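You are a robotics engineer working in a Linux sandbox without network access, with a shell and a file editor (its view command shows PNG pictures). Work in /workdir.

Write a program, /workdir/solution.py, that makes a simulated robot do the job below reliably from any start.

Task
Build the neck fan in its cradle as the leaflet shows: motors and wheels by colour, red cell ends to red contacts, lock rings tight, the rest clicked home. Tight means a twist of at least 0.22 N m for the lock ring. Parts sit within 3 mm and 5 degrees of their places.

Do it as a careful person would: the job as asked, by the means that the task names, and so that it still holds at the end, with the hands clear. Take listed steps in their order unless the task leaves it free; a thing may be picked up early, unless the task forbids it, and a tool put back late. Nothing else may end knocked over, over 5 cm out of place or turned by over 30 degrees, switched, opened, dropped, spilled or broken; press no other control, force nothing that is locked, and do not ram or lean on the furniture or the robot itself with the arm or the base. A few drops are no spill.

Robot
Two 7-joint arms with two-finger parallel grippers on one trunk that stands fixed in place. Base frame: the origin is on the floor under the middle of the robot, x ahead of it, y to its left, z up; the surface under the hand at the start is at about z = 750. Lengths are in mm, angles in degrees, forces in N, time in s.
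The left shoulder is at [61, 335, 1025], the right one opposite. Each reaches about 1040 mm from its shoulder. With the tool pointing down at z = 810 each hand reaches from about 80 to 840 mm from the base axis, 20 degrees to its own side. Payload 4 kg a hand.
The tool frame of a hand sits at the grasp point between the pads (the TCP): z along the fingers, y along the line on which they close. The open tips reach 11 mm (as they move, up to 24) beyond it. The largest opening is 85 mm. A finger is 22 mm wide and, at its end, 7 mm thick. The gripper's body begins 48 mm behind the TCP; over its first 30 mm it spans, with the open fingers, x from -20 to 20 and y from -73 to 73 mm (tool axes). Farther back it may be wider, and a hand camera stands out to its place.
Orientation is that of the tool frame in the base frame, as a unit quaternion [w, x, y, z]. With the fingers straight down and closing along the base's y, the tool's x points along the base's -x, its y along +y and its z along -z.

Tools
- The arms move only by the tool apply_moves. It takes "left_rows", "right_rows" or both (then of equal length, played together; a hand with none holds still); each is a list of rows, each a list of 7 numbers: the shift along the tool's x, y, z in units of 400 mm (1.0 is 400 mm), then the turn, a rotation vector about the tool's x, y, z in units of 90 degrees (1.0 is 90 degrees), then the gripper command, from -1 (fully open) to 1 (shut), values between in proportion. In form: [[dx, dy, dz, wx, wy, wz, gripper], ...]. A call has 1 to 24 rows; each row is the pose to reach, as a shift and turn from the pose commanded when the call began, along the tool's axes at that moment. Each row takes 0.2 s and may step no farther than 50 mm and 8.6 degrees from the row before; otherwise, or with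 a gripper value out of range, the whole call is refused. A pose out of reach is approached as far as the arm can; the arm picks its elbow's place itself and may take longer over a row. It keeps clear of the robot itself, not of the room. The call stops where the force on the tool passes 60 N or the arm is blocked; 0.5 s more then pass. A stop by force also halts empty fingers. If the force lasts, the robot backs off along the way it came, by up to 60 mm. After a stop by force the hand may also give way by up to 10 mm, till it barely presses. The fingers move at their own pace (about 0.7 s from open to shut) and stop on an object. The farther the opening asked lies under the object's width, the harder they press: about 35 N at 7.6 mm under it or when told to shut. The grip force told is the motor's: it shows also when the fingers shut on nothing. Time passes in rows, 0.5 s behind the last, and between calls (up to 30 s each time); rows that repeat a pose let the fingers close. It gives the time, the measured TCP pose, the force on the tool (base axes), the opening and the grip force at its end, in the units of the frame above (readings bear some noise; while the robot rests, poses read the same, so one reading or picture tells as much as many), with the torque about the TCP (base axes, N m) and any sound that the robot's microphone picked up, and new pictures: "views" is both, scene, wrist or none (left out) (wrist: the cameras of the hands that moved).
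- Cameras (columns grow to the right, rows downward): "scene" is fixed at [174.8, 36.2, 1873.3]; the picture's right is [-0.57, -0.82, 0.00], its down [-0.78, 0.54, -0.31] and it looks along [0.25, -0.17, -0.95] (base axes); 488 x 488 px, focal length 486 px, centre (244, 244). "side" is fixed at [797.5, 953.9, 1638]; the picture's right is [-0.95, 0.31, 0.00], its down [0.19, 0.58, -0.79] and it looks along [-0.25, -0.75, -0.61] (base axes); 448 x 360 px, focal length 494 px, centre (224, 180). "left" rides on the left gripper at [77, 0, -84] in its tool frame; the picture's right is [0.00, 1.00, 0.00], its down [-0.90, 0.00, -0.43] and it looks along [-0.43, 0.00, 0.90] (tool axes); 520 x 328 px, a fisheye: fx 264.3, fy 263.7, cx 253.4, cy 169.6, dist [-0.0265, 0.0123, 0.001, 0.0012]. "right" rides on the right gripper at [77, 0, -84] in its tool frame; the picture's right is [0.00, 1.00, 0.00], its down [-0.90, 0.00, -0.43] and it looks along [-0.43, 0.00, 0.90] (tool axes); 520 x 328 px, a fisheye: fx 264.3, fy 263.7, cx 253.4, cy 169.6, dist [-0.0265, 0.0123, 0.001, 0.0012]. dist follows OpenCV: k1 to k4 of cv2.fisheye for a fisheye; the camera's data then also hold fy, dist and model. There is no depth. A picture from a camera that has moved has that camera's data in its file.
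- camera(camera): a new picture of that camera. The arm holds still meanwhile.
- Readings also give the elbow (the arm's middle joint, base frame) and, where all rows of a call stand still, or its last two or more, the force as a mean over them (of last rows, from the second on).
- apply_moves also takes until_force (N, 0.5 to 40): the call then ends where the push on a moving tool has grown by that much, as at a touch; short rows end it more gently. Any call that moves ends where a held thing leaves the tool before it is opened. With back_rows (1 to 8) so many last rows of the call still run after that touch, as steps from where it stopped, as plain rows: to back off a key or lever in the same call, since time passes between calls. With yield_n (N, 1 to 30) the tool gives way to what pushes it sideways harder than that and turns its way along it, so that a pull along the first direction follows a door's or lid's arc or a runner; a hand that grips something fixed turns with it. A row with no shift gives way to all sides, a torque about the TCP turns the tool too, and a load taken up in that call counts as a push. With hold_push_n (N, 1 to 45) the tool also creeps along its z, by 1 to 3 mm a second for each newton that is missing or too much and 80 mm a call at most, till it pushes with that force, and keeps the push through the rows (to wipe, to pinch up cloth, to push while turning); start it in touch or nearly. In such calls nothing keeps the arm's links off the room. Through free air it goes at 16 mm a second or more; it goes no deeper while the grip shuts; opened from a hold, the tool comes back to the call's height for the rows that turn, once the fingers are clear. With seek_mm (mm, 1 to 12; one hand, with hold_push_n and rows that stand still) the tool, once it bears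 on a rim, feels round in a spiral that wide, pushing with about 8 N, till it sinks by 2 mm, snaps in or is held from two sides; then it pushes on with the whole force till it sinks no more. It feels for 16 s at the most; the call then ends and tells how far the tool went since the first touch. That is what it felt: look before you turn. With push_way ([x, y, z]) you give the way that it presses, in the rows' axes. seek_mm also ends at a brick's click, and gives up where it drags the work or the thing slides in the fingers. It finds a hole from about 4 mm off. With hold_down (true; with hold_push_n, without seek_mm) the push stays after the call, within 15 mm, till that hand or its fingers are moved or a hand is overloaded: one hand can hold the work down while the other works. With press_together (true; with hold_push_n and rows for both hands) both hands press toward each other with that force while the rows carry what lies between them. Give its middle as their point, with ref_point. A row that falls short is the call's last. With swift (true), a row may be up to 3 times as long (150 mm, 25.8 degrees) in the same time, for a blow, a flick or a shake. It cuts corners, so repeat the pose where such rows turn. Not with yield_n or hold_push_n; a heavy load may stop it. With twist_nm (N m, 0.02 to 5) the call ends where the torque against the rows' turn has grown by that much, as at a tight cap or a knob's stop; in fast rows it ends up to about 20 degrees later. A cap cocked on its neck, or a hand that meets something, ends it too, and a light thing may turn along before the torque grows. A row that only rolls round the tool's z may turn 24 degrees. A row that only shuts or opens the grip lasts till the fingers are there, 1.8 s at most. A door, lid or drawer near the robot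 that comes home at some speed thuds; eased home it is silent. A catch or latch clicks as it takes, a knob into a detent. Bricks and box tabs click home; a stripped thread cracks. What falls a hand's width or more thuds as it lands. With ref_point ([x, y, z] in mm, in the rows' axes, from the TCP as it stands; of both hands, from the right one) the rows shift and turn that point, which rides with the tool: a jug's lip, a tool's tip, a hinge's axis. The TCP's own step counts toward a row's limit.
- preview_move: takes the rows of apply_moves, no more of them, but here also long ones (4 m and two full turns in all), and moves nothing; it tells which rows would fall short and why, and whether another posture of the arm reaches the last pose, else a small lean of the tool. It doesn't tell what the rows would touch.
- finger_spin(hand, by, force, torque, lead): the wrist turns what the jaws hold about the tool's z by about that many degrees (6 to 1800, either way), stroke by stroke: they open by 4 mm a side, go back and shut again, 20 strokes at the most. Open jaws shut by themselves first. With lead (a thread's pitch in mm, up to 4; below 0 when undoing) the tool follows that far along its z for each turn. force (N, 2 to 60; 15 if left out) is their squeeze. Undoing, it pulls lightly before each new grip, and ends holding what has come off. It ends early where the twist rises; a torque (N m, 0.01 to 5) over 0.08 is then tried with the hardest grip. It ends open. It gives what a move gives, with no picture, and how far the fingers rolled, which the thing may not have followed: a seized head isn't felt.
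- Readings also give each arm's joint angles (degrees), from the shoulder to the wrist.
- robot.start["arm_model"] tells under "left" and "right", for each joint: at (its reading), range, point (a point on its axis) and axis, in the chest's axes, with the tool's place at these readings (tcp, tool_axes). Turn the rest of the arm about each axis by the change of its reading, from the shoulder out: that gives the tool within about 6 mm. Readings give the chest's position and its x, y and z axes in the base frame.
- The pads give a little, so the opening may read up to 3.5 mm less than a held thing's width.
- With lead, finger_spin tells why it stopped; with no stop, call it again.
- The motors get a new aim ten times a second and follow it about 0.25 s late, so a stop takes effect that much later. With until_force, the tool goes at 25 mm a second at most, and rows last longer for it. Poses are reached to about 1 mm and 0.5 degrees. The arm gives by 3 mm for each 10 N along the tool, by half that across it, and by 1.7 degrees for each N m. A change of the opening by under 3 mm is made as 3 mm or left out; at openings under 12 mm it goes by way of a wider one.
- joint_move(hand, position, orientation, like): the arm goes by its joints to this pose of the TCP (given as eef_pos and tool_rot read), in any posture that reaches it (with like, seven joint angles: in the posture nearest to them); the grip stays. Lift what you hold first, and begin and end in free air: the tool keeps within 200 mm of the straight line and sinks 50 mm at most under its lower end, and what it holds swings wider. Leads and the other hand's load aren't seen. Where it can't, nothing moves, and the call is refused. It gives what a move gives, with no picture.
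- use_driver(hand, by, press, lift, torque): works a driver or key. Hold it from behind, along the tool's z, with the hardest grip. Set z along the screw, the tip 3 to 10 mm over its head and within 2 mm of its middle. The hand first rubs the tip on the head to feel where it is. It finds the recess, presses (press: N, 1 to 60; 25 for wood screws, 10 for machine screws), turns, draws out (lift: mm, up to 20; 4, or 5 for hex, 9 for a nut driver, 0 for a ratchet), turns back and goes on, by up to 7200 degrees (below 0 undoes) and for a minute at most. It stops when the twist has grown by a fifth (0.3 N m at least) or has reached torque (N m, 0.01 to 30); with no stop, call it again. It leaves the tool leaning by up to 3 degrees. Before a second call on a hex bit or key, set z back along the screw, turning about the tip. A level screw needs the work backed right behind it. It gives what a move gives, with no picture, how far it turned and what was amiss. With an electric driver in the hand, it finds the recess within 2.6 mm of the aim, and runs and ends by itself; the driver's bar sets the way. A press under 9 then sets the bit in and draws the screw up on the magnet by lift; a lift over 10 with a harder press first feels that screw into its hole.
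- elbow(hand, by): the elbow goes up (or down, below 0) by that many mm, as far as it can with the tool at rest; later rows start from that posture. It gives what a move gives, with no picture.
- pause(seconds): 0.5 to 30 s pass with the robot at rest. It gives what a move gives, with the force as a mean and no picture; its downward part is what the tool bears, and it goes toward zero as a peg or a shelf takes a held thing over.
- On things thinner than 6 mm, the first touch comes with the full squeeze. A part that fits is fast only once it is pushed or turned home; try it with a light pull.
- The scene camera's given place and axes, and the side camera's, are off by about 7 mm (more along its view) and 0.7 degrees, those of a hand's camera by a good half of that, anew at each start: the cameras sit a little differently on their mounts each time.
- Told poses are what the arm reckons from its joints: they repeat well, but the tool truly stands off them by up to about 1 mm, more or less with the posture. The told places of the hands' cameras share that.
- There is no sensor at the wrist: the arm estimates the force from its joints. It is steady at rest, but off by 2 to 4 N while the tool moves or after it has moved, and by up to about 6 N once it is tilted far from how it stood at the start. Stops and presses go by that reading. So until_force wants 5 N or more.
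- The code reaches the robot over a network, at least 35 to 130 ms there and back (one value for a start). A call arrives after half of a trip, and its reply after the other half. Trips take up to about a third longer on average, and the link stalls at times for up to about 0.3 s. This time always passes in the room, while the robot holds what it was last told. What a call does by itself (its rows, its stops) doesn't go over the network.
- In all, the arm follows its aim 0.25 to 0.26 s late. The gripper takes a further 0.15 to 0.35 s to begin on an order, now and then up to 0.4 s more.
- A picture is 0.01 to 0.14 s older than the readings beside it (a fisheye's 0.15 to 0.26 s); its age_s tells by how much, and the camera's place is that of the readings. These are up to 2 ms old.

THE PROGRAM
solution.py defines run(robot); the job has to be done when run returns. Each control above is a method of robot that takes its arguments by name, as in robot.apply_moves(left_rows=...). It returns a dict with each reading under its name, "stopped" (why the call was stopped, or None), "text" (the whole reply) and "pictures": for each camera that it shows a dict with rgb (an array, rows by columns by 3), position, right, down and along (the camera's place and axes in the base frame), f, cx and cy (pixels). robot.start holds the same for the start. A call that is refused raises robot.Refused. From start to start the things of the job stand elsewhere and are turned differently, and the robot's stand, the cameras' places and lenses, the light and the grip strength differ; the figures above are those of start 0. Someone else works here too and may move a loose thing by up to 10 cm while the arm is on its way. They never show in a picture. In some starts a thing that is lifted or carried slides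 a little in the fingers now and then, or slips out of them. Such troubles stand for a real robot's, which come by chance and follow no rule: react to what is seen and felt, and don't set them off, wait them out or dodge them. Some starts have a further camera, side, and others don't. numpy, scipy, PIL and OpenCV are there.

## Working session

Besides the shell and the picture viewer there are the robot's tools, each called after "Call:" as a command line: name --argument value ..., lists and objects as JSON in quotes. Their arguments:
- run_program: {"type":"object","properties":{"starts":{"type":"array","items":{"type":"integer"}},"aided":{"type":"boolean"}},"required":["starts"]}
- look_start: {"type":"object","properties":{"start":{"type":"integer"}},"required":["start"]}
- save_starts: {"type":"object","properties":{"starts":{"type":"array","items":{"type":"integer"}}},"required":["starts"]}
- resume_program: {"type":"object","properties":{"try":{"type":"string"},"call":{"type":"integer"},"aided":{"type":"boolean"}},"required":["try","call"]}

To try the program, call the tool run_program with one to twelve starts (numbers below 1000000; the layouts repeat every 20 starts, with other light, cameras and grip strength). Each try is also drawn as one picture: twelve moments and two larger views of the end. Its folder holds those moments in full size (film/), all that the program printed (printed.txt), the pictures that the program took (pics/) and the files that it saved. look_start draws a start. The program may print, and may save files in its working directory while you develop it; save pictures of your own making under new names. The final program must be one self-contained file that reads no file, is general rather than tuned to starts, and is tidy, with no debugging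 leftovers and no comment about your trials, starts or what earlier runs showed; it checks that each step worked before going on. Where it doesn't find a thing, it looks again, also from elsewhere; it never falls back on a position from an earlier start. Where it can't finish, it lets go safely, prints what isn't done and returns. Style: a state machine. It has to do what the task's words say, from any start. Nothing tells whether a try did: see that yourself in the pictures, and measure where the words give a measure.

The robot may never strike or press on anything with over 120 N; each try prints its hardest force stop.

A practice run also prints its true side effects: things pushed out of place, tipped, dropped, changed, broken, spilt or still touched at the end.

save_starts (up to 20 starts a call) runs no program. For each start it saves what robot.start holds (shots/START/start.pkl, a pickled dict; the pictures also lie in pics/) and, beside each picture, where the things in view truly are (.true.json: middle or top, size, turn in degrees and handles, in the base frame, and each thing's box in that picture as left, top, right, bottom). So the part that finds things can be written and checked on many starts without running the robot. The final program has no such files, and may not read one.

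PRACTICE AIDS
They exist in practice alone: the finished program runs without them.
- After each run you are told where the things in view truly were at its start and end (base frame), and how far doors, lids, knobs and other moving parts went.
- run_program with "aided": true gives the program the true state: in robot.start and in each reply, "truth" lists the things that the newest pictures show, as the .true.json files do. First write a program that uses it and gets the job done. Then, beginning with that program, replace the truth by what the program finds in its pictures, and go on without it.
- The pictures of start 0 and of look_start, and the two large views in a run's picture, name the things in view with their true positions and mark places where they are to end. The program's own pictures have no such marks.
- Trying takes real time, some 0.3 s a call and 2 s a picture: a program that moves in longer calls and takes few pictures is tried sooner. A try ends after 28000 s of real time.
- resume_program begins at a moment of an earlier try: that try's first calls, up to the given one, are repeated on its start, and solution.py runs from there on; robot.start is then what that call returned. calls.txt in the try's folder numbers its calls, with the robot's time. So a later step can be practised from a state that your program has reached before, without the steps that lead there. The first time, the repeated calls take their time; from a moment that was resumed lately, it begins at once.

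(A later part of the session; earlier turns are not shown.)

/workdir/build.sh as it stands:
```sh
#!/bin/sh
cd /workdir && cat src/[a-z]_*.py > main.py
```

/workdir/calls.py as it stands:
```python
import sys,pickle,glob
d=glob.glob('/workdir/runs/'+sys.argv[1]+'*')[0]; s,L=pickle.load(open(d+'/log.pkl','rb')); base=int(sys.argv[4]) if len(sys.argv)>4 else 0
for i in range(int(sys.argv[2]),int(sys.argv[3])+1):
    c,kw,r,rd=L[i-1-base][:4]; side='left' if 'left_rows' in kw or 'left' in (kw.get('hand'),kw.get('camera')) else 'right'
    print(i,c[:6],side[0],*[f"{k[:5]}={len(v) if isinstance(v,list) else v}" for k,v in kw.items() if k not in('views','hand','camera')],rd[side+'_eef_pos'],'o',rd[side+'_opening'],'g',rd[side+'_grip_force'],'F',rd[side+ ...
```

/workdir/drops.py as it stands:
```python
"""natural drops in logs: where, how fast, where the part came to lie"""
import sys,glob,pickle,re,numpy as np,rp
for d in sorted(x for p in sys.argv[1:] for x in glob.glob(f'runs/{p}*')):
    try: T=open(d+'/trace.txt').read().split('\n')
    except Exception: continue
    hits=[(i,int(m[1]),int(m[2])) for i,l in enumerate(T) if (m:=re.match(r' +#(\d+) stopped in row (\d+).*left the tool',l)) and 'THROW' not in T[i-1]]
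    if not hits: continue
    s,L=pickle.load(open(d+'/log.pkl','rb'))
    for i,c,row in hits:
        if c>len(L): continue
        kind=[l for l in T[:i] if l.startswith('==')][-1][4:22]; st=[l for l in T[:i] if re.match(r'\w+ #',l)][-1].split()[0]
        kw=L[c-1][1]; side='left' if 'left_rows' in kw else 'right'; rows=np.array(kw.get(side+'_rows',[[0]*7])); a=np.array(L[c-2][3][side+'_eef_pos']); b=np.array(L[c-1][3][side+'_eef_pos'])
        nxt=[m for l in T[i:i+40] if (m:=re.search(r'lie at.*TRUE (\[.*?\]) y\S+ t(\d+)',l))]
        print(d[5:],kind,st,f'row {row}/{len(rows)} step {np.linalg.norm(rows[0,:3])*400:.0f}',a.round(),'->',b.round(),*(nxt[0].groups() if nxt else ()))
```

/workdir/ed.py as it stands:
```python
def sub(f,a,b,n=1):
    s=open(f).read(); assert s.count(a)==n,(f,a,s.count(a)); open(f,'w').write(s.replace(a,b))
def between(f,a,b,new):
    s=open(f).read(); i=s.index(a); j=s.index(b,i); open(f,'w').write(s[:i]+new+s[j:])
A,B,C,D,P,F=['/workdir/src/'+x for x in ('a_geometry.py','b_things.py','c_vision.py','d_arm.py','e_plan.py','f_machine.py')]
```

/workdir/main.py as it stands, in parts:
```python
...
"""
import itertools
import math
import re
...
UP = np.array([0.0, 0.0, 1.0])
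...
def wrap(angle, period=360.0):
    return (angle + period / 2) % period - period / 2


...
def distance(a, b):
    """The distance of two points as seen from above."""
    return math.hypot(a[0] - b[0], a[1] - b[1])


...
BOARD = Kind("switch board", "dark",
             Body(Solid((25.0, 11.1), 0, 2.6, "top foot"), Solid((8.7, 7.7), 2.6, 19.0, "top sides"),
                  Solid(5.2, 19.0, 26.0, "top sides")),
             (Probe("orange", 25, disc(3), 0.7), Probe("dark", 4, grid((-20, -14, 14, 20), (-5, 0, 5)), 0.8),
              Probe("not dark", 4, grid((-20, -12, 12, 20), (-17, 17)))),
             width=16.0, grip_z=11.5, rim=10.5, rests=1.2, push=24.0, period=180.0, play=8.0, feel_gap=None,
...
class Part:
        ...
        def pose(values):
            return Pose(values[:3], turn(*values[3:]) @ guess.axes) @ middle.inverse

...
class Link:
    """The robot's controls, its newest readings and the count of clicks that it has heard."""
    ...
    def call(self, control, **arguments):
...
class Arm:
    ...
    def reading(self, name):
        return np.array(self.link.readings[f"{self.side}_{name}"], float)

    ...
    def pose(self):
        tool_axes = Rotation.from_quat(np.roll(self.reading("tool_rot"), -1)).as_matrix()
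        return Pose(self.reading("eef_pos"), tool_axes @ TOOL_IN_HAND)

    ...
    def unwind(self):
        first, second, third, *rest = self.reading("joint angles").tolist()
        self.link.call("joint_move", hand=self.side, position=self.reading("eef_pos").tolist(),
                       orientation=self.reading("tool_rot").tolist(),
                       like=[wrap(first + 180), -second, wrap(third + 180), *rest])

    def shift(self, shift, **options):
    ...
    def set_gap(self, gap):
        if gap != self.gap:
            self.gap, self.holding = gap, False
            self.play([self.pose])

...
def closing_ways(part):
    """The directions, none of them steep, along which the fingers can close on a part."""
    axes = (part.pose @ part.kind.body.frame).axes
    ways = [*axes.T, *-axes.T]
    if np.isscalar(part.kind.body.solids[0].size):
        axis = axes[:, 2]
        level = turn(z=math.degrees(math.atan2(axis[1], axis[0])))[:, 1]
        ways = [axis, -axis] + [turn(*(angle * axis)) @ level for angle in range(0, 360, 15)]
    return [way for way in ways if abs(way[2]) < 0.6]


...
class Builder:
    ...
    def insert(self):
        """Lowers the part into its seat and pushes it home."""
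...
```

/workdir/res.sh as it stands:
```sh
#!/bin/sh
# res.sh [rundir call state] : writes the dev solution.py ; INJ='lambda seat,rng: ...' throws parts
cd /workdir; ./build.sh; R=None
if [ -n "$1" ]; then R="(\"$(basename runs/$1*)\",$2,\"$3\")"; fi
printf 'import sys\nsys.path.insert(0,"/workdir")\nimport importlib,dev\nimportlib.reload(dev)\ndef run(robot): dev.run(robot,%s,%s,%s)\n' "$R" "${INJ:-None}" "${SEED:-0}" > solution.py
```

Call:
run_program --starts '[56,58,59,21,30,35,38,43,1023]' --aided true

```text
start 56: the program ran to its end; ended at 1065 s after 671 calls; force stops 0; side effects: none; picture: runs/037_start56/film.png
truly, at the start (base frame, mm): intake grille middle [579.0, -267.0, 759.0], turned 66.0 degrees; intake grille middle [373.0, 477.0, 759.0], turned -125.0 degrees; red motor middle [409.0, -94.0, 761.0], turned 166.0 degrees; blue motor middle [375.0, 184.0, 761.0], turned 179.0 degrees; red blower wheel middle [491.0, -113.0, 761.0], turned 75.0 degrees; blue blower wheel middle [515.0, 308.0, 761.0], turned 15.0 degrees; lock ring middle [675.0, -237.0, 758.0], turned -138.0 degrees; lock ring middle [639.0, 513.0, 758.0], turned 126.0 degrees; battery cell middle [595.0, -156.0, 763.0], turned -78.0 degrees; battery cell middle [595.0, 286.0, 763.0], turned -66.0 degrees; arm cover middle [412.0, -257.0, 759.0], turned -34.0 degrees; arm cover middle [372.0, 387.0, 759.0], turned -119.0 degrees; switch board middle [320.0, 215.0, 764.0], turned -23.0 degrees; switch cover middle [564.0, -358.0, 759.0], turned -156.0 degrees; cell rest middle [595.0, -156.0, 754.0], turned 12.0 degrees; neck band middle [550.0, 71.0, 772.0], turned 0.0 degrees
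truly, at the end (base frame, mm): intake grille middle [618.0, -25.0, 792.0], turned 156.0 degrees; intake grille middle [482.0, -26.0, 792.0], turned -155.0 degrees; red motor middle [482.0, -25.0, 780.0], turned -178.0 degrees; blue motor middle [618.0, -25.0, 780.0], turned -151.0 degrees; red blower wheel middle [482.0, -25.0, 786.0], turned 90.0 degrees; blue blower wheel middle [618.0, -25.0, 786.0], turned 15.0 degrees; lock ring middle [618.0, -25.0, 787.0], turned -86.0 degrees; lock ring middle [482.0, -25.0, 787.0], turned 100.0 degrees; battery cell middle [482.0, 59.0, 772.0], turned 0.0 degrees; battery cell middle [618.0, 59.0, 773.0], turned 0.0 degrees; arm cover middle [482.0, 59.0, 776.0], turned 0.0 degrees; arm cover middle [618.0, 59.0, 776.0], turned -180.0 degrees; switch board middle [549.0, 179.0, 780.0], turned 0.0 degrees; switch cover middle [549.0, 179.0, 781.0], turned -180.0 degrees; cell rest middle [595.0, -156.0, 754.0], turned 12.0 degrees; cell rest middle [595.0, 286.0, 754.0], turned 24.0 degrees
The neck fan is built.

start 58: the program ran to its end; ended at 1430 s after 938 calls; force stops 0; side effects: none; picture: runs/037_start58/film.png
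truly, at the start (base frame, mm): intake grille middle [598.0, -464.0, 759.0], turned -175.0 degrees; intake grille middle [618.0, 543.0, 759.0], turned 85.0 degrees; red motor middle [461.0, -133.0, 761.0], turned -33.0 degrees; blue motor middle [532.0, 335.0, 761.0], turned -153.0 degrees; red blower wheel middle [360.0, -32.0, 761.0], turned 86.0 degrees; blue blower wheel middle [505.0, 389.0, 761.0], turned 18.0 degrees; lock ring middle [457.0, -245.0, 758.0], turned -72.0 degrees; lock ring middle [631.0, 367.0, 758.0], turned -105.0 degrees; battery cell middle [522.0, -88.0, 759.0], turned 118.0 degrees; battery cell middle [659.0, 266.0, 759.0], turned -128.0 degrees; arm cover middle [366.0, 113.0, 759.0], turned 151.0 degrees; arm cover middle [397.0, 445.0, 759.0], turned -69.0 degrees; switch board middle [661.0, 450.0, 764.0], turned 122.0 degrees; switch cover middle [369.0, -346.0, 759.0], turned -27.0 degrees; cell rest middle [560.0, -115.0, 754.0], turned 0.0 degrees; cell rest middle [560.0, 265.0, 754.0], turned 0.0 degrees
truly, at the end (base frame, mm): intake grille middle [618.0, -25.0, 792.0], turned -86.0 degrees; intake grille middle [482.0, -24.0, 792.0], turned 67.0 degrees; red motor middle [482.0, -24.0, 780.0], turned -17.0 degrees; blue motor middle [618.0, -25.0, 780.0], turned 148.0 degrees; red blower wheel middle [482.0, -24.0, 786.0], turned 5.0 degrees; blue blower wheel middle [618.0, -25.0, 786.0], turned -57.0 degrees; lock ring middle [482.0, -24.0, 787.0], turned -50.0 degrees; lock ring middle [618.0, -25.0, 787.0], turned -44.0 degrees; battery cell middle [482.0, 60.0, 772.0], turned -180.0 degrees; battery cell middle [618.0, 59.0, 772.0], turned 0.0 degrees; arm cover middle [482.0, 60.0, 776.0], turned 180.0 degrees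; arm cover middle [618.0, 59.0, 776.0], turned 0.0 degrees; switch board middle [551.0, 179.0, 780.0], turned -180.0 degrees; switch cover middle [551.0, 179.0, 781.0], turned 0.0 degrees; cell rest middle [559.0, -114.0, 754.0], turned 0.0 degrees; cell rest middle [560.0, 265.0, 754.0], turned 0.0 degrees
The neck fan is built.

start 59: the program ran to its end; ended at 845 s after 576 calls; force stops 0; side effects: none; picture: runs/037_start59/film.png
truly, at the start (base frame, mm): intake grille middle [383.0, -267.0, 759.0], turned 101.0 degrees; intake grille middle [467.0, 404.0, 759.0], turned -57.0 degrees; red motor middle [302.0, -97.0, 761.0], turned -18.0 degrees; blue motor middle [362.0, 117.0, 761.0], turned -22.0 degrees; red blower wheel middle [376.0, -155.0, 761.0], turned 168.0 degrees; blue blower wheel middle [391.0, 236.0, 761.0], turned -63.0 degrees; lock ring middle [481.0, -354.0, 758.0], turned -109.0 degrees; lock ring middle [623.0, 299.0, 758.0], turned -161.0 degrees; battery cell middle [541.0, -164.0, 763.0], turned -96.0 degrees; battery cell middle [710.0, 167.0, 759.0], turned 71.0 degrees; arm cover middle [565.0, -217.0, 759.0], turned -92.0 degrees; arm cover middle [637.0, 444.0, 759.0], turned -15.0 degrees; switch board middle [240.0, 91.0, 764.0], turned -37.0 degrees; switch cover middle [658.0, -329.0, 759.0], turned 113.0 degrees; cell rest middle [560.0, 215.0, 754.0], turned 0.0 degrees; neck band middle [550.0, 21.0, 772.0], turned 0.0 degrees
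truly, at the end (base frame, mm): intake grille middle [618.0, -75.0, 792.0], turned 146.0 degrees; intake grille middle [482.0, -74.0, 792.0], turned -147.0 degrees; red motor middle [482.0, -75.0, 780.0], turned -17.0 degrees; blue motor middle [618.0, -75.0, 780.0], turned -21.0 degrees; red blower wheel middle [482.0, -75.0, 786.0], turned -177.0 degrees; blue blower wheel middle [618.0, -75.0, 786.0], turned -108.0 degrees; lock ring middle [482.0, -75.0, 787.0], turned -74.0 degrees; lock ring middle [618.0, -75.0, 787.0], turned 22.0 degrees; battery cell middle [482.0, 9.0, 772.0], turned -1.0 degrees; battery cell middle [618.0, 9.0, 772.0], turned 0.0 degrees; arm cover middle [482.0, 9.0, 776.0], turned 0.0 degrees; arm cover middle [618.0, 9.0, 776.0], turned 180.0 degrees; switch board middle [550.0, 129.0, 780.0], turned 0.0 degrees; switch cover middle [543.0, 13.0, 775.0], turned 58.0 degrees; cell rest middle [570.0, -166.0, 754.0], turned -4.0 degrees; cell rest middle [560.0, 215.0, 754.0], turned 0.0 degrees
A move was refused: row 1 steps farther than a row can; nothing moved
Not done: switch cover (nape)

start 21: the program ran to its end; ended at 1090 s after 677 calls; force stops 0; side effects: none; picture: runs/037_start21/film.png
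truly, at the start (base frame, mm): intake grille middle [500.0, -384.0, 759.0], turned 12.0 degrees; intake grille middle [403.0, 369.0, 759.0], turned 142.0 degrees; red motor middle [348.0, -21.0, 761.0], turned 77.0 degrees; blue motor middle [336.0, 174.0, 761.0], turned -169.0 degrees; red blower wheel middle [327.0, -223.0, 761.0], turned 40.0 degrees; blue blower wheel middle [387.0, 211.0, 761.0], turned -84.0 degrees; lock ring middle [583.0, -339.0, 758.0], turned -82.0 degrees; lock ring middle [660.0, 342.0, 758.0], turned 30.0 degrees; battery cell middle [492.0, -138.0, 759.0], turned 108.0 degrees; battery cell middle [564.0, 216.0, 763.0], turned -89.0 degrees; arm cover middle [562.0, -242.0, 759.0], turned -83.0 degrees; arm cover middle [507.0, 397.0, 759.0], turned -3.0 degrees; switch board middle [263.0, 153.0, 764.0], turned -170.0 degrees; switch cover middle [733.0, -220.0, 759.0], turned 120.0 degrees; cell rest middle [560.0, -165.0, 754.0], turned 0.0 degrees; cell rest middle [524.0, 220.0, 754.0], turned -8.0 degrees
truly, at the end (base frame, mm): intake grille middle [618.0, -75.0, 792.0], turned 71.0 degrees; intake grille middle [482.0, -75.0, 792.0], turned 143.0 degrees; red motor middle [482.0, -75.0, 780.0], turned 77.0 degrees; blue motor middle [618.0, -75.0, 780.0], turned -154.0 degrees; red blower wheel middle [482.0, -75.0, 786.0], turned 70.0 degrees; blue blower wheel middle [618.0, -75.0, 786.0], turned -145.0 degrees; lock ring middle [618.0, -75.0, 787.0], turned -20.0 degrees; lock ring middle [482.0, -75.0, 787.0], turned 18.0 degrees; battery cell middle [618.0, 9.0, 772.0], turned 0.0 degrees; battery cell middle [482.0, 9.0, 772.0], turned 0.0 degrees; arm cover middle [482.0, 9.0, 776.0], turned 0.0 degrees; arm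 cover middle [618.0, 9.0, 776.0], turned -180.0 degrees; switch board middle [550.0, 129.0, 780.0], turned -180.0 degrees; switch cover middle [550.0, 129.0, 781.0], turned -180.0 degrees; cell rest middle [560.0, -165.0, 754.0], turned 0.0 degrees; cell rest middle [524.0, 220.0, 754.0], turned -8.0 degrees
The neck fan is built.

start 30: the program ran to its end; ended at 2185 s after 1431 calls; force stops 0; side effects: none; picture: runs/037_start30/film.png
truly, at the start (base frame, mm): intake grille middle [565.0, -330.0, 759.0], turned -40.0 degrees; intake grille middle [537.0, 251.0, 759.0], turned 106.0 degrees; red motor middle [400.0, -140.0, 761.0], turned 92.0 degrees; blue motor middle [448.0, 187.0, 761.0], turned -134.0 degrees; red blower wheel middle [441.0, -214.0, 761.0], turned -127.0 degrees; blue blower wheel middle [345.0, 111.0, 761.0], turned 147.0 degrees; lock ring middle [727.0, -383.0, 758.0], turned -168.0 degrees; lock ring middle [629.0, 261.0, 758.0], turned 36.0 degrees; battery cell middle [531.0, -211.0, 763.0], turned -90.0 degrees; battery cell middle [640.0, 139.0, 759.0], turned 137.0 degrees; arm cover middle [318.0, -226.0, 759.0], turned -39.0 degrees; arm cover middle [406.0, 397.0, 759.0], turned -103.0 degrees; switch board middle [537.0, 408.0, 764.0], turned -94.0 degrees; switch cover middle [408.0, -529.0, 759.0], turned 77.0 degrees; cell rest middle [560.0, 165.0, 754.0], turned 0.0 degrees; cell rest middle [531.0, -211.0, 754.0], turned 0.0 degrees
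truly, at the end (base frame, mm): intake grille middle [618.0, -125.0, 792.0], turned -73.0 degrees; intake grille middle [482.0, -125.0, 792.0], turned -125.0 degrees; red motor middle [482.0, -125.0, 780.0], turned 106.0 degrees; blue motor middle [618.0, -125.0, 780.0], turned -119.0 degrees; red blower wheel middle [482.0, -125.0, 786.0], turned -97.0 degrees; blue blower wheel middle [618.0, -125.0, 786.0], turned 162.0 degrees; lock ring middle [618.0, -125.0, 787.0], turned 47.0 degrees; lock ring middle [482.0, -125.0, 787.0], turned 21.0 degrees; battery cell middle [618.0, -41.0, 772.0], turned 180.0 degrees; battery cell middle [482.0, -41.0, 772.0], turned 180.0 degrees; arm cover middle [618.0, -41.0, 776.0], turned 0.0 degrees; arm cover middle [482.0, -41.0, 776.0], turned -180.0 degrees; switch board middle [550.0, 79.0, 780.0], turned 180.0 degrees; switch cover middle [550.0, 79.0, 781.0], turned -180.0 degrees; cell rest middle [531.0, -211.0, 754.0], turned 0.0 degrees; cell rest middle [560.0, 165.0, 754.0], turned 0.0 degrees
The neck fan is built.

start 35: the program ran to its end; ended at 1104 s after 756 calls; force stops 0; side effects: none; picture: runs/037_start35/film.png
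truly, at the start (base frame, mm): intake grille middle [555.0, -529.0, 759.0], turned -100.0 degrees; intake grille middle [280.0, 263.0, 759.0], turned 113.0 degrees; red motor middle [455.0, -182.0, 761.0], turned -144.0 degrees; blue motor middle [399.0, 116.0, 761.0], turned 67.0 degrees; red blower wheel middle [493.0, -285.0, 761.0], turned -39.0 degrees; blue blower wheel middle [452.0, 272.0, 761.0], turned -69.0 degrees; lock ring middle [726.0, -329.0, 758.0], turned -88.0 degrees; lock ring middle [539.0, 322.0, 758.0], turned 144.0 degrees; battery cell middle [656.0, -231.0, 759.0], turned -137.0 degrees; battery cell middle [512.0, 128.0, 759.0], turned -108.0 degrees; arm cover middle [325.0, -110.0, 759.0], turned -66.0 degrees; arm cover middle [616.0, 249.0, 759.0], turned 178.0 degrees; switch board middle [410.0, 483.0, 764.0], turned -161.0 degrees; switch cover middle [332.0, -271.0, 759.0], turned 71.0 degrees; cell rest middle [560.0, -215.0, 754.0], turned 0.0 degrees; cell rest middle [520.0, 168.0, 754.0], turned -2.0 degrees
truly, at the end (base frame, mm): intake grille middle [618.0, -125.0, 792.0], turned 27.0 degrees; intake grille middle [482.0, -125.0, 792.0], turned 128.0 degrees; red blower wheel middle [482.0, -125.0, 786.0], turned 7.0 degrees; blue blower wheel middle [618.0, -125.0, 786.0], turned -99.0 degrees; lock ring middle [618.0, -125.0, 787.0], turned -122.0 degrees; lock ring middle [482.0, -125.0, 787.0], turned 131.0 degrees; battery cell middle [618.0, -41.0, 772.0], turned 0.0 degrees; arm cover middle [618.0, -41.0, 776.0], turned 0.0 degrees; arm cover middle [482.0, -41.0, 776.0], turned -180.0 degrees; switch board middle [549.0, 79.0, 780.0], turned -180.0 degrees; switch cover middle [549.0, 79.0, 781.0],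 turned 0.0 degrees; cell rest middle [560.0, -215.0, 754.0], turned 0.0 degrees; cell rest middle [520.0, 168.0, 754.0], turned -2.0 degrees
The neck fan is built.

start 38: the program ran to its end; ended at 1047 s after 705 calls; force stops 0; side effects: none; picture: runs/037_start38/film.png
truly, at the start (base frame, mm): intake grille middle [598.0, -464.0, 759.0], turned -175.0 degrees; intake grille middle [618.0, 543.0, 759.0], turned 85.0 degrees; red motor middle [461.0, -133.0, 761.0], turned -33.0 degrees; blue motor middle [532.0, 335.0, 761.0], turned -153.0 degrees; red blower wheel middle [360.0, -32.0, 761.0], turned 86.0 degrees; blue blower wheel middle [505.0, 389.0, 761.0], turned 18.0 degrees; lock ring middle [457.0, -245.0, 758.0], turned -72.0 degrees; lock ring middle [631.0, 367.0, 758.0], turned -105.0 degrees; battery cell middle [522.0, -88.0, 759.0], turned 118.0 degrees; battery cell middle [659.0, 266.0, 759.0], turned -128.0 degrees; arm cover middle [366.0, 113.0, 759.0], turned 151.0 degrees; arm cover middle [397.0, 445.0, 759.0], turned -69.0 degrees; switch board middle [661.0, 450.0, 764.0], turned 122.0 degrees; switch cover middle [369.0, -346.0, 759.0], turned -27.0 degrees; cell rest middle [560.0, 265.0, 754.0], turned 0.0 degrees; cell rest middle [560.0, -115.0, 754.0], turned 0.0 degrees
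truly, at the end (base frame, mm): intake grille middle [618.0, -24.0, 792.0], turned -87.0 degrees; intake grille middle [482.0, -25.0, 792.0], turned 68.0 degrees; red motor middle [482.0, -25.0, 780.0], turned -17.0 degrees; blue motor middle [618.0, -25.0, 780.0], turned 148.0 degrees; red blower wheel middle [482.0, -25.0, 786.0], turned 119.0 degrees; blue blower wheel middle [618.0, -25.0, 786.0], turned -57.0 degrees; lock ring middle [618.0, -25.0, 787.0], turned -21.0 degrees; lock ring middle [482.0, -25.0, 787.0], turned -116.0 degrees; battery cell middle [618.0, 59.0, 773.0], turned -179.0 degrees; battery cell middle [482.0, 59.0, 773.0], turned 0.0 degrees; arm cover middle [482.0, 59.0, 776.0], turned -180.0 degrees; arm cover middle [618.0, 59.0, 776.0], turned -180.0 degrees; switch board middle [549.0, 179.0, 780.0], turned -179.0 degrees; switch cover middle [549.0, 179.0, 781.0], turned 0.0 degrees; cell rest middle [560.0, -115.0, 754.0], turned 0.0 degrees; cell rest middle [560.0, 265.0, 754.0], turned 0.0 degrees
The neck fan is built.

start 43: the program ran to its end; ended at 1442 s after 856 calls; force stops 0; side effects: none; picture: runs/037_start43/film.png
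truly, at the start (base frame, mm): intake grille middle [752.0, -456.0, 759.0], turned -176.0 degrees; intake grille middle [633.0, 289.0, 759.0], turned 3.0 degrees; red motor middle [420.0, -304.0, 761.0], turned -119.0 degrees; blue motor middle [311.0, -16.0, 761.0], turned -74.0 degrees; red blower wheel middle [435.0, -367.0, 761.0], turned -19.0 degrees; blue blower wheel middle [324.0, 61.0, 761.0], turned -58.0 degrees; lock ring middle [482.0, -456.0, 758.0], turned 134.0 degrees; lock ring middle [529.0, 169.0, 758.0], turned 175.0 degrees; battery cell middle [571.0, -410.0, 761.0], turned -163.0 degrees; battery cell middle [471.0, 44.0, 759.0], turned 74.0 degrees; arm cover middle [770.0, -339.0, 759.0], turned 7.0 degrees; arm cover middle [336.0, -136.0, 759.0], turned -36.0 degrees; switch board middle [627.0, 156.0, 764.0], turned -77.0 degrees; switch cover middle [380.0, -482.0, 759.0], turned -162.0 degrees; cell rest middle [560.0, 65.0, 754.0], turned 0.0 degrees; cell rest middle [557.0, -362.0, 754.0], turned -23.0 degrees
truly, at the end (base frame, mm): intake grille middle [618.0, -225.0, 792.0], turned -120.0 degrees; intake grille middle [482.0, -225.0, 792.0], turned -104.0 degrees; red motor middle [482.0, -225.0, 780.0], turned -74.0 degrees; red blower wheel middle [482.0, -225.0, 786.0], turned 20.0 degrees; blue blower wheel middle [618.0, -225.0, 786.0], turned -74.0 degrees; lock ring middle [618.0, -225.0, 787.0], turned 179.0 degrees; lock ring middle [482.0, -225.0, 787.0], turned 153.0 degrees; battery cell middle [482.0, -141.0, 772.0], turned 0.0 degrees; arm cover middle [482.0, -141.0, 776.0], turned 180.0 degrees; arm cover middle [618.0, -141.0, 776.0], turned 0.0 degrees; switch board middle [550.0, -21.0, 780.0], turned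 180.0 degrees; switch cover middle [550.0, -21.0, 781.0], turned 180.0 degrees; cell rest middle [558.0, -362.0, 754.0], turned -23.0 degrees; cell rest middle [560.0, 65.0, 754.0], turned 0.0 degrees
The neck fan is built.

start 1023: the program ran to its end; ended at 947 s after 634 calls; force stops 0; side effects: none; picture: runs/037_start1023/film.png
truly, at the start (base frame, mm): intake grille middle [752.0, -456.0, 759.0], turned -176.0 degrees; intake grille middle [633.0, 289.0, 759.0], turned 3.0 degrees; red motor middle [420.0, -304.0, 761.0], turned -119.0 degrees; blue motor middle [311.0, -16.0, 761.0], turned -74.0 degrees; red blower wheel middle [435.0, -367.0, 761.0], turned -19.0 degrees; blue blower wheel middle [324.0, 61.0, 761.0], turned -58.0 degrees; lock ring middle [482.0, -456.0, 758.0], turned 134.0 degrees; lock ring middle [529.0, 169.0, 758.0], turned 175.0 degrees; battery cell middle [571.0, -410.0, 761.0], turned -163.0 degrees; battery cell middle [471.0, 44.0, 759.0], turned 74.0 degrees; arm cover middle [770.0, -339.0, 759.0], turned 7.0 degrees; arm cover middle [336.0, -136.0, 759.0], turned -36.0 degrees; switch board middle [627.0, 156.0, 764.0], turned -77.0 degrees; switch cover middle [380.0, -482.0, 759.0], turned -162.0 degrees; cell rest middle [560.0, 65.0, 754.0], turned 0.0 degrees; neck band middle [550.0, -129.0, 772.0], turned 0.0 degrees
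truly, at the end (base frame, mm): intake grille middle [618.0, -225.0, 792.0], turned -117.0 degrees; intake grille middle [482.0, -225.0, 792.0], turned -118.0 degrees; red motor middle [482.0, -225.0, 780.0], turned -75.0 degrees; blue motor middle [618.0, -225.0, 780.0], turned -75.0 degrees; red blower wheel middle [482.0, -225.0, 786.0], turned 29.0 degrees; blue blower wheel middle [618.0, -225.0, 786.0], turned -73.0 degrees; lock ring middle [482.0, -225.0, 787.0], turned 105.0 degrees; lock ring middle [618.0, -225.0, 787.0], turned 162.0 degrees; battery cell middle [482.0, -141.0, 772.0], turned 1.0 degrees; arm cover middle [618.0, -141.0, 776.0], turned -180.0 degrees; arm cover middle [482.0, -141.0, 776.0], turned 0.0 degrees; switch board middle [549.0, -21.0, 780.0], turned 0.0 degrees; switch cover middle [549.0, -21.0, 781.0], turned 180.0 degrees; cell rest middle [557.0, -362.0, 754.0], turned -23.0 degrees; cell rest middle [560.0, 65.0, 754.0], turned 0.0 degrees
The neck fan is built.
```

```bash
cd /workdir; tail -22 runs/037_start59/trace.txt | cut -c1-190; python calls.py 037_start59 562 572 | cut -c1-150; grep -c THROW runs/037*/trace.txt | tr '\n' ' '; python drops.py 037 | cut -c1-150
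```

```text
align #545 t=806
  held fit moved [-0.14, 0.12, 0.0] q 0.77 TRUE moved [-0.2, 0.2, 0.9] tilt 1
  band [549.7, 20.96, 0.04] 
insert #546 t=806
    descended err [-0.57, -0.58, -0.3]
    touch [0.89, -0.2, 1.4]
     #556 heard: snap
    pushed [0.56, -0.3, 0.2] load [-2.1, 0.5, 16.0] clicks 1
check #560 t=818
plan #561 t=819
==  switch cover (nape) right cost 5.07 from [658.0, -328.0, 750.0, 112.0] gy 0.00 goal [0.0, 108.0, 14.0, 180.0, -0.0]
inspect #561 t=819
  fit 1 [658.02, -328.58, 750.0, 112.57, -0.0] q 0.99 
  fit 1 [658.41, -328.71, 750.0, 112.56, 0.0] q 0.98 
  fit 2 [658.24, -328.69, 750.0, 112.54, -0.0] q 0.97 TRUE [658.0, -329.0, 759.0] y113.0 t0 z[750.0, 769.0]
grasp #567 t=827
  opening 34.00 held [0.61, 0.0, -32.3, -0.0, -0.16]
   ! THROW at [590.0, -43.0] pitch -50
     #573 right hand out of reach, approached as far as the arm can: row 5 (row 5: joint 6 at its end (1 is at the shoul
   EXC apply_moves row 1 steps farther than a row can; nothing moved
finish #573 t=839
cpu 41.61
562 apply_ l left_=1 [549.9, 129.8, 890.3] o 24.0 g 0.0 F [0.4, -0.7, -1.0] 
563 apply_ l left_=12 [391.6, 561.6, 982.7] o 24.0 g 0.0 F [-1.3, -1.9, 0.1] 
564 apply_ r right=9 [592.8, -310.8, 850.1] o 85.2 g 0.2 F [0.1, -1.4, 0.7] 
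565 camera r [592.8, -310.8, 850.1] o 85.2 g 0.2 F [0.1, -1.4, 0.7] 
566 apply_ r right=5 [657.5, -328.8, 804.9] o 48.4 g 0.1 F [0.6, -0.8, 1.1] 
567 camera r [657.5, -328.8, 804.9] o 48.4 g 0.1 F [0.6, -0.8, 1.1] 
568 apply_ r right=1 until=7.0 [658.1, -328.5, 789.0] o 48.0 g 0.1 F [0.5, -1.3, 2.8] 
569 apply_ r right=1 until=7.0 [658.6, -328.9, 782.2] o 48.0 g 0.0 F [1.2, -1.6, 2.4] 
570 apply_ r right=1 [658.6, -329.1, 782.3] o 34.0 g 33.7 F [1.6, -0.8, 2.2] 
571 apply_ r right=6 [659.1, -329.2, 880.3] o 34.0 g 33.7 F [0.9, 0.1, 0.4] 
572 apply_ r right=20 [590.1, -43.0, 899.4] o 34.0 g 33.2 F [1.6, -2.0, 2.9] 
runs/037_start1023/trace.txt:2 runs/037_start21/trace.txt:1 runs/037_start30/trace.txt:5 runs/037_start35/trace.txt:1 runs/037_start38/trace.txt:1 runs/037_start43/trace.txt:3 runs/037_start56/trace.txt:1 runs/037_start58/trace.txt:3 runs/037_start59/trace.txt:3 037_start1023 switch cover (nape carry row 10/23 step 18 [ 380. -482.  847.] -> [ 440. -321.  846.] [440.0, -351.0, 759.0] 0
037_start30 intake grille (red carry row 15/23 step 17 [537. 251. 842.] -> [502.  12. 843.] [511.0, 17.0, 774.0] 22
037_start30 intake grille (blu rescue row 5/5 step 15 [ 317. -121.  776.] -> [ 317. -121.  850.] [315.0, -117.0, 759.0] 180
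037_start30 cell (blue side) r carry row 1/23 step 12 [347.  -0. 823.] -> [350.  -1. 822.] [347.0, -1.0, 759.0] 90
037_start35 intake grille (blu carry row 16/23 step 18 [ 554. -529.  843.] -> [ 596. -266.  841.] [582.0, -286.0, 759.0] 0
037_start43 arm cover (red sid carry row 4/4 step 16 [ 769. -338.  782.] -> [ 769. -338.  848.] [769.0, -338.0, 759.0] 0
```

```bash
cd /workdir && python - <<'E'
from ed import *
sub(P,'''    ways = [*axes.T, *-axes.T]
''','''    sides = axes.T[:2] if part.kind is BOARD else axes.T     # not on the button
    ways = [*sides, *-sides]
''')
sub(D,'''        self.link.call("joint_move", hand=self.side, position=self.reading("eef_pos").tolist(),
                       orientation=self.reading("tool_rot").tolist(),
                       like=[wrap(first + 180), -second, wrap(third + 180), *rest])
''','''        with contextlib.suppress(self.link.robot.Refused):
            self.link.call("joint_move", hand=self.side, position=self.reading("eef_pos").tolist(),
                           orientation=self.reading("tool_rot").tolist(),
                           like=[wrap(first + 180), -second, wrap(third + 180), *rest])
''')
sub(A,"import itertools\n","import contextlib\nimport itertools\n")
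E
./build.sh; grep -h -A1 "^screw" runs/037_start35/trace.txt runs/035_start53/trace.txt | cut -c1-100; grep -h "fingers rolled" runs/03[057]*/trace.txt | sed 's/.*rolled: //; s/ stopped.*//' | sort -n | uniq -c | tr '\n' ' '
cat > solution.py <<'E'
import sys
sys.path.insert(0,"/workdir")
import numpy as np,main as M
from main import Pose,UP
def run(robot):
    link=M.Link(robot); arm=min((M.Arm(link,s) for s in('left','right')),key=lambda a:a.pose.at[2]); print(arm.side,arm.pose.at,arm.opening)
    def ring():
        t=link.call('camera',camera=arm.side)['truth']; t=t['things'] if isinstance(t,dict) else t
        return [x['yaw'] for x in t if x['name']=='lock ring' and M.distance(x['centre'],arm.pose.at)<10]
    print('open',arm.reading('ft_torque'),ring()); arm.set_gap(0.); y0=arm.pose.yaw
    for i in range(14):
        r=link.call('apply_moves',**{arm.side+'_rows':[[0,0,0,0,0,(0.5 if i else 0)/90,1.]]*4},views='none')
        print(i*.5,'hand %.2f'%(arm.pose.yaw-y0),'torque',arm.reading('ft_torque')[2],ring())
    arm.set_gap(70.)
E
```

```text
screw #313 t=387
     #314 fingers rolled: 706.0 stopped: the twist at the wrist rose to the torque asked for
--
screw #483 t=695
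     #484 fingers rolled: 706.0 stopped: the twist at the wrist rose to the torque asked for
--
screw #238 t=275
     #239 fingers rolled: 706.0 stopped: the twist at the wrist rose to the torque asked for
--
screw #265 t=365
     #266 fingers rolled: 706.0 stopped: the twist at the wrist rose to the torque asked for
      1 702.0      24 706.0       4 712.0       8 716.0       7 722.0       1 724.0       4 726.0       1 728.0       3 731.0 
```

Call:
resume_program --try "runs/035_start53" --call 239 --aided true

```text
start 53: the program ran to its end; ended at 358 s after 31 calls; force stops 0; side effects: none; picture: runs/038_start53/film.png
truly, at the start (base frame, mm): intake grille middle [381.0, -318.0, 759.0], turned 141.0 degrees; intake grille middle [300.0, 146.0, 759.0], turned -89.0 degrees; red motor middle [401.0, -222.0, 761.0], turned -66.0 degrees; blue motor middle [366.0, 21.0, 761.0], turned -124.0 degrees; red blower wheel middle [368.0, -119.0, 761.0], turned -88.0 degrees; blue blower wheel middle [418.0, 167.0, 761.0], turned 43.0 degrees; lock ring middle [590.0, -357.0, 758.0], turned -74.0 degrees; lock ring middle [601.0, 275.0, 758.0], turned 102.0 degrees; battery cell middle [594.0, -217.0, 763.0], turned -169.0 degrees; battery cell middle [655.0, 172.0, 759.0], turned 22.0 degrees; arm cover middle [661.0, -233.0, 759.0], turned 170.0 degrees; arm cover middle [546.0, 420.0, 759.0], turned -111.0 degrees; switch board middle [390.0, 429.0, 764.0], turned -131.0 degrees; switch cover middle [439.0, -431.0, 759.0], turned 133.0 degrees; cell rest middle [560.0, 165.0, 754.0], turned 0.0 degrees; cell rest middle [560.0, -215.0, 754.0], turned 0.0 degrees
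truly, at the end (base frame, mm): intake grille middle [482.0, -125.0, 792.0], turned -176.0 degrees; intake grille middle [618.0, -126.0, 792.0], turned -90.0 degrees; red motor middle [482.0, -125.0, 780.0], turned -35.0 degrees; blue motor middle [618.0, -126.0, 780.0], turned -110.0 degrees; red blower wheel middle [482.0, -125.0, 786.0], turned -73.0 degrees; blue blower wheel middle [618.0, -126.0, 786.0], turned 42.0 degrees; lock ring middle [618.0, -126.0, 787.0], turned -29.0 degrees; lock ring middle [601.0, 275.0, 758.0], turned 102.0 degrees; battery cell middle [594.0, -217.0, 763.0], turned -169.0 degrees; battery cell middle [655.0, 172.0, 759.0], turned 22.0 degrees; arm cover middle [661.0, -233.0, 759.0], turned 170.0 degrees; arm cover middle [546.0, 420.0, 759.0], turned -111.0 degrees; switch board middle [390.0, 429.0, 764.0], turned -131.0 degrees; switch cover middle [439.0, -431.0, 759.0], turned 133.0 degrees; neck band middle [550.0, -29.0, 772.0], turned 0.0 degrees; cell rest middle [560.0, -215.0, 754.0], turned 0.0 degrees
right [ 616.7 -125.2  804.6] 72.3
open [-0.15  0.54  0.06] [-27.0]
0.0 hand -0.00 torque 0.0 [-28.0]
0.5 hand -0.41 torque 0.22 [-28.0]
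1.0 hand -0.41 torque 0.26 [-28.0]
1.5 hand -0.57 torque 0.56 [-28.0]
2.0 hand -0.99 torque 0.65 [-28.0]
2.5 hand -1.56 torque 0.62 [-28.0]
3.0 hand -1.97 torque 0.66 [-28.0]
3.5 hand -2.54 torque 0.69 [-29.0]
4.0 hand -3.12 torque 0.74 [-29.0]
4.5 hand -3.53 torque 0.68 [-29.0]
5.0 hand -4.10 torque 0.6 [-29.0]
5.5 hand -4.68 torque 0.61 [-29.0]
6.0 hand -5.25 torque 0.57 [-29.0]
6.5 hand -5.82 torque 0.59 [-29.0]
```

```bash
cd /workdir && ./res.sh; ls runs/037_start21
```

```text
big.pkl
calls.txt
film
film.png
log.pkl
pics
printed.txt
solution.py
states.pkl
trace.txt
```

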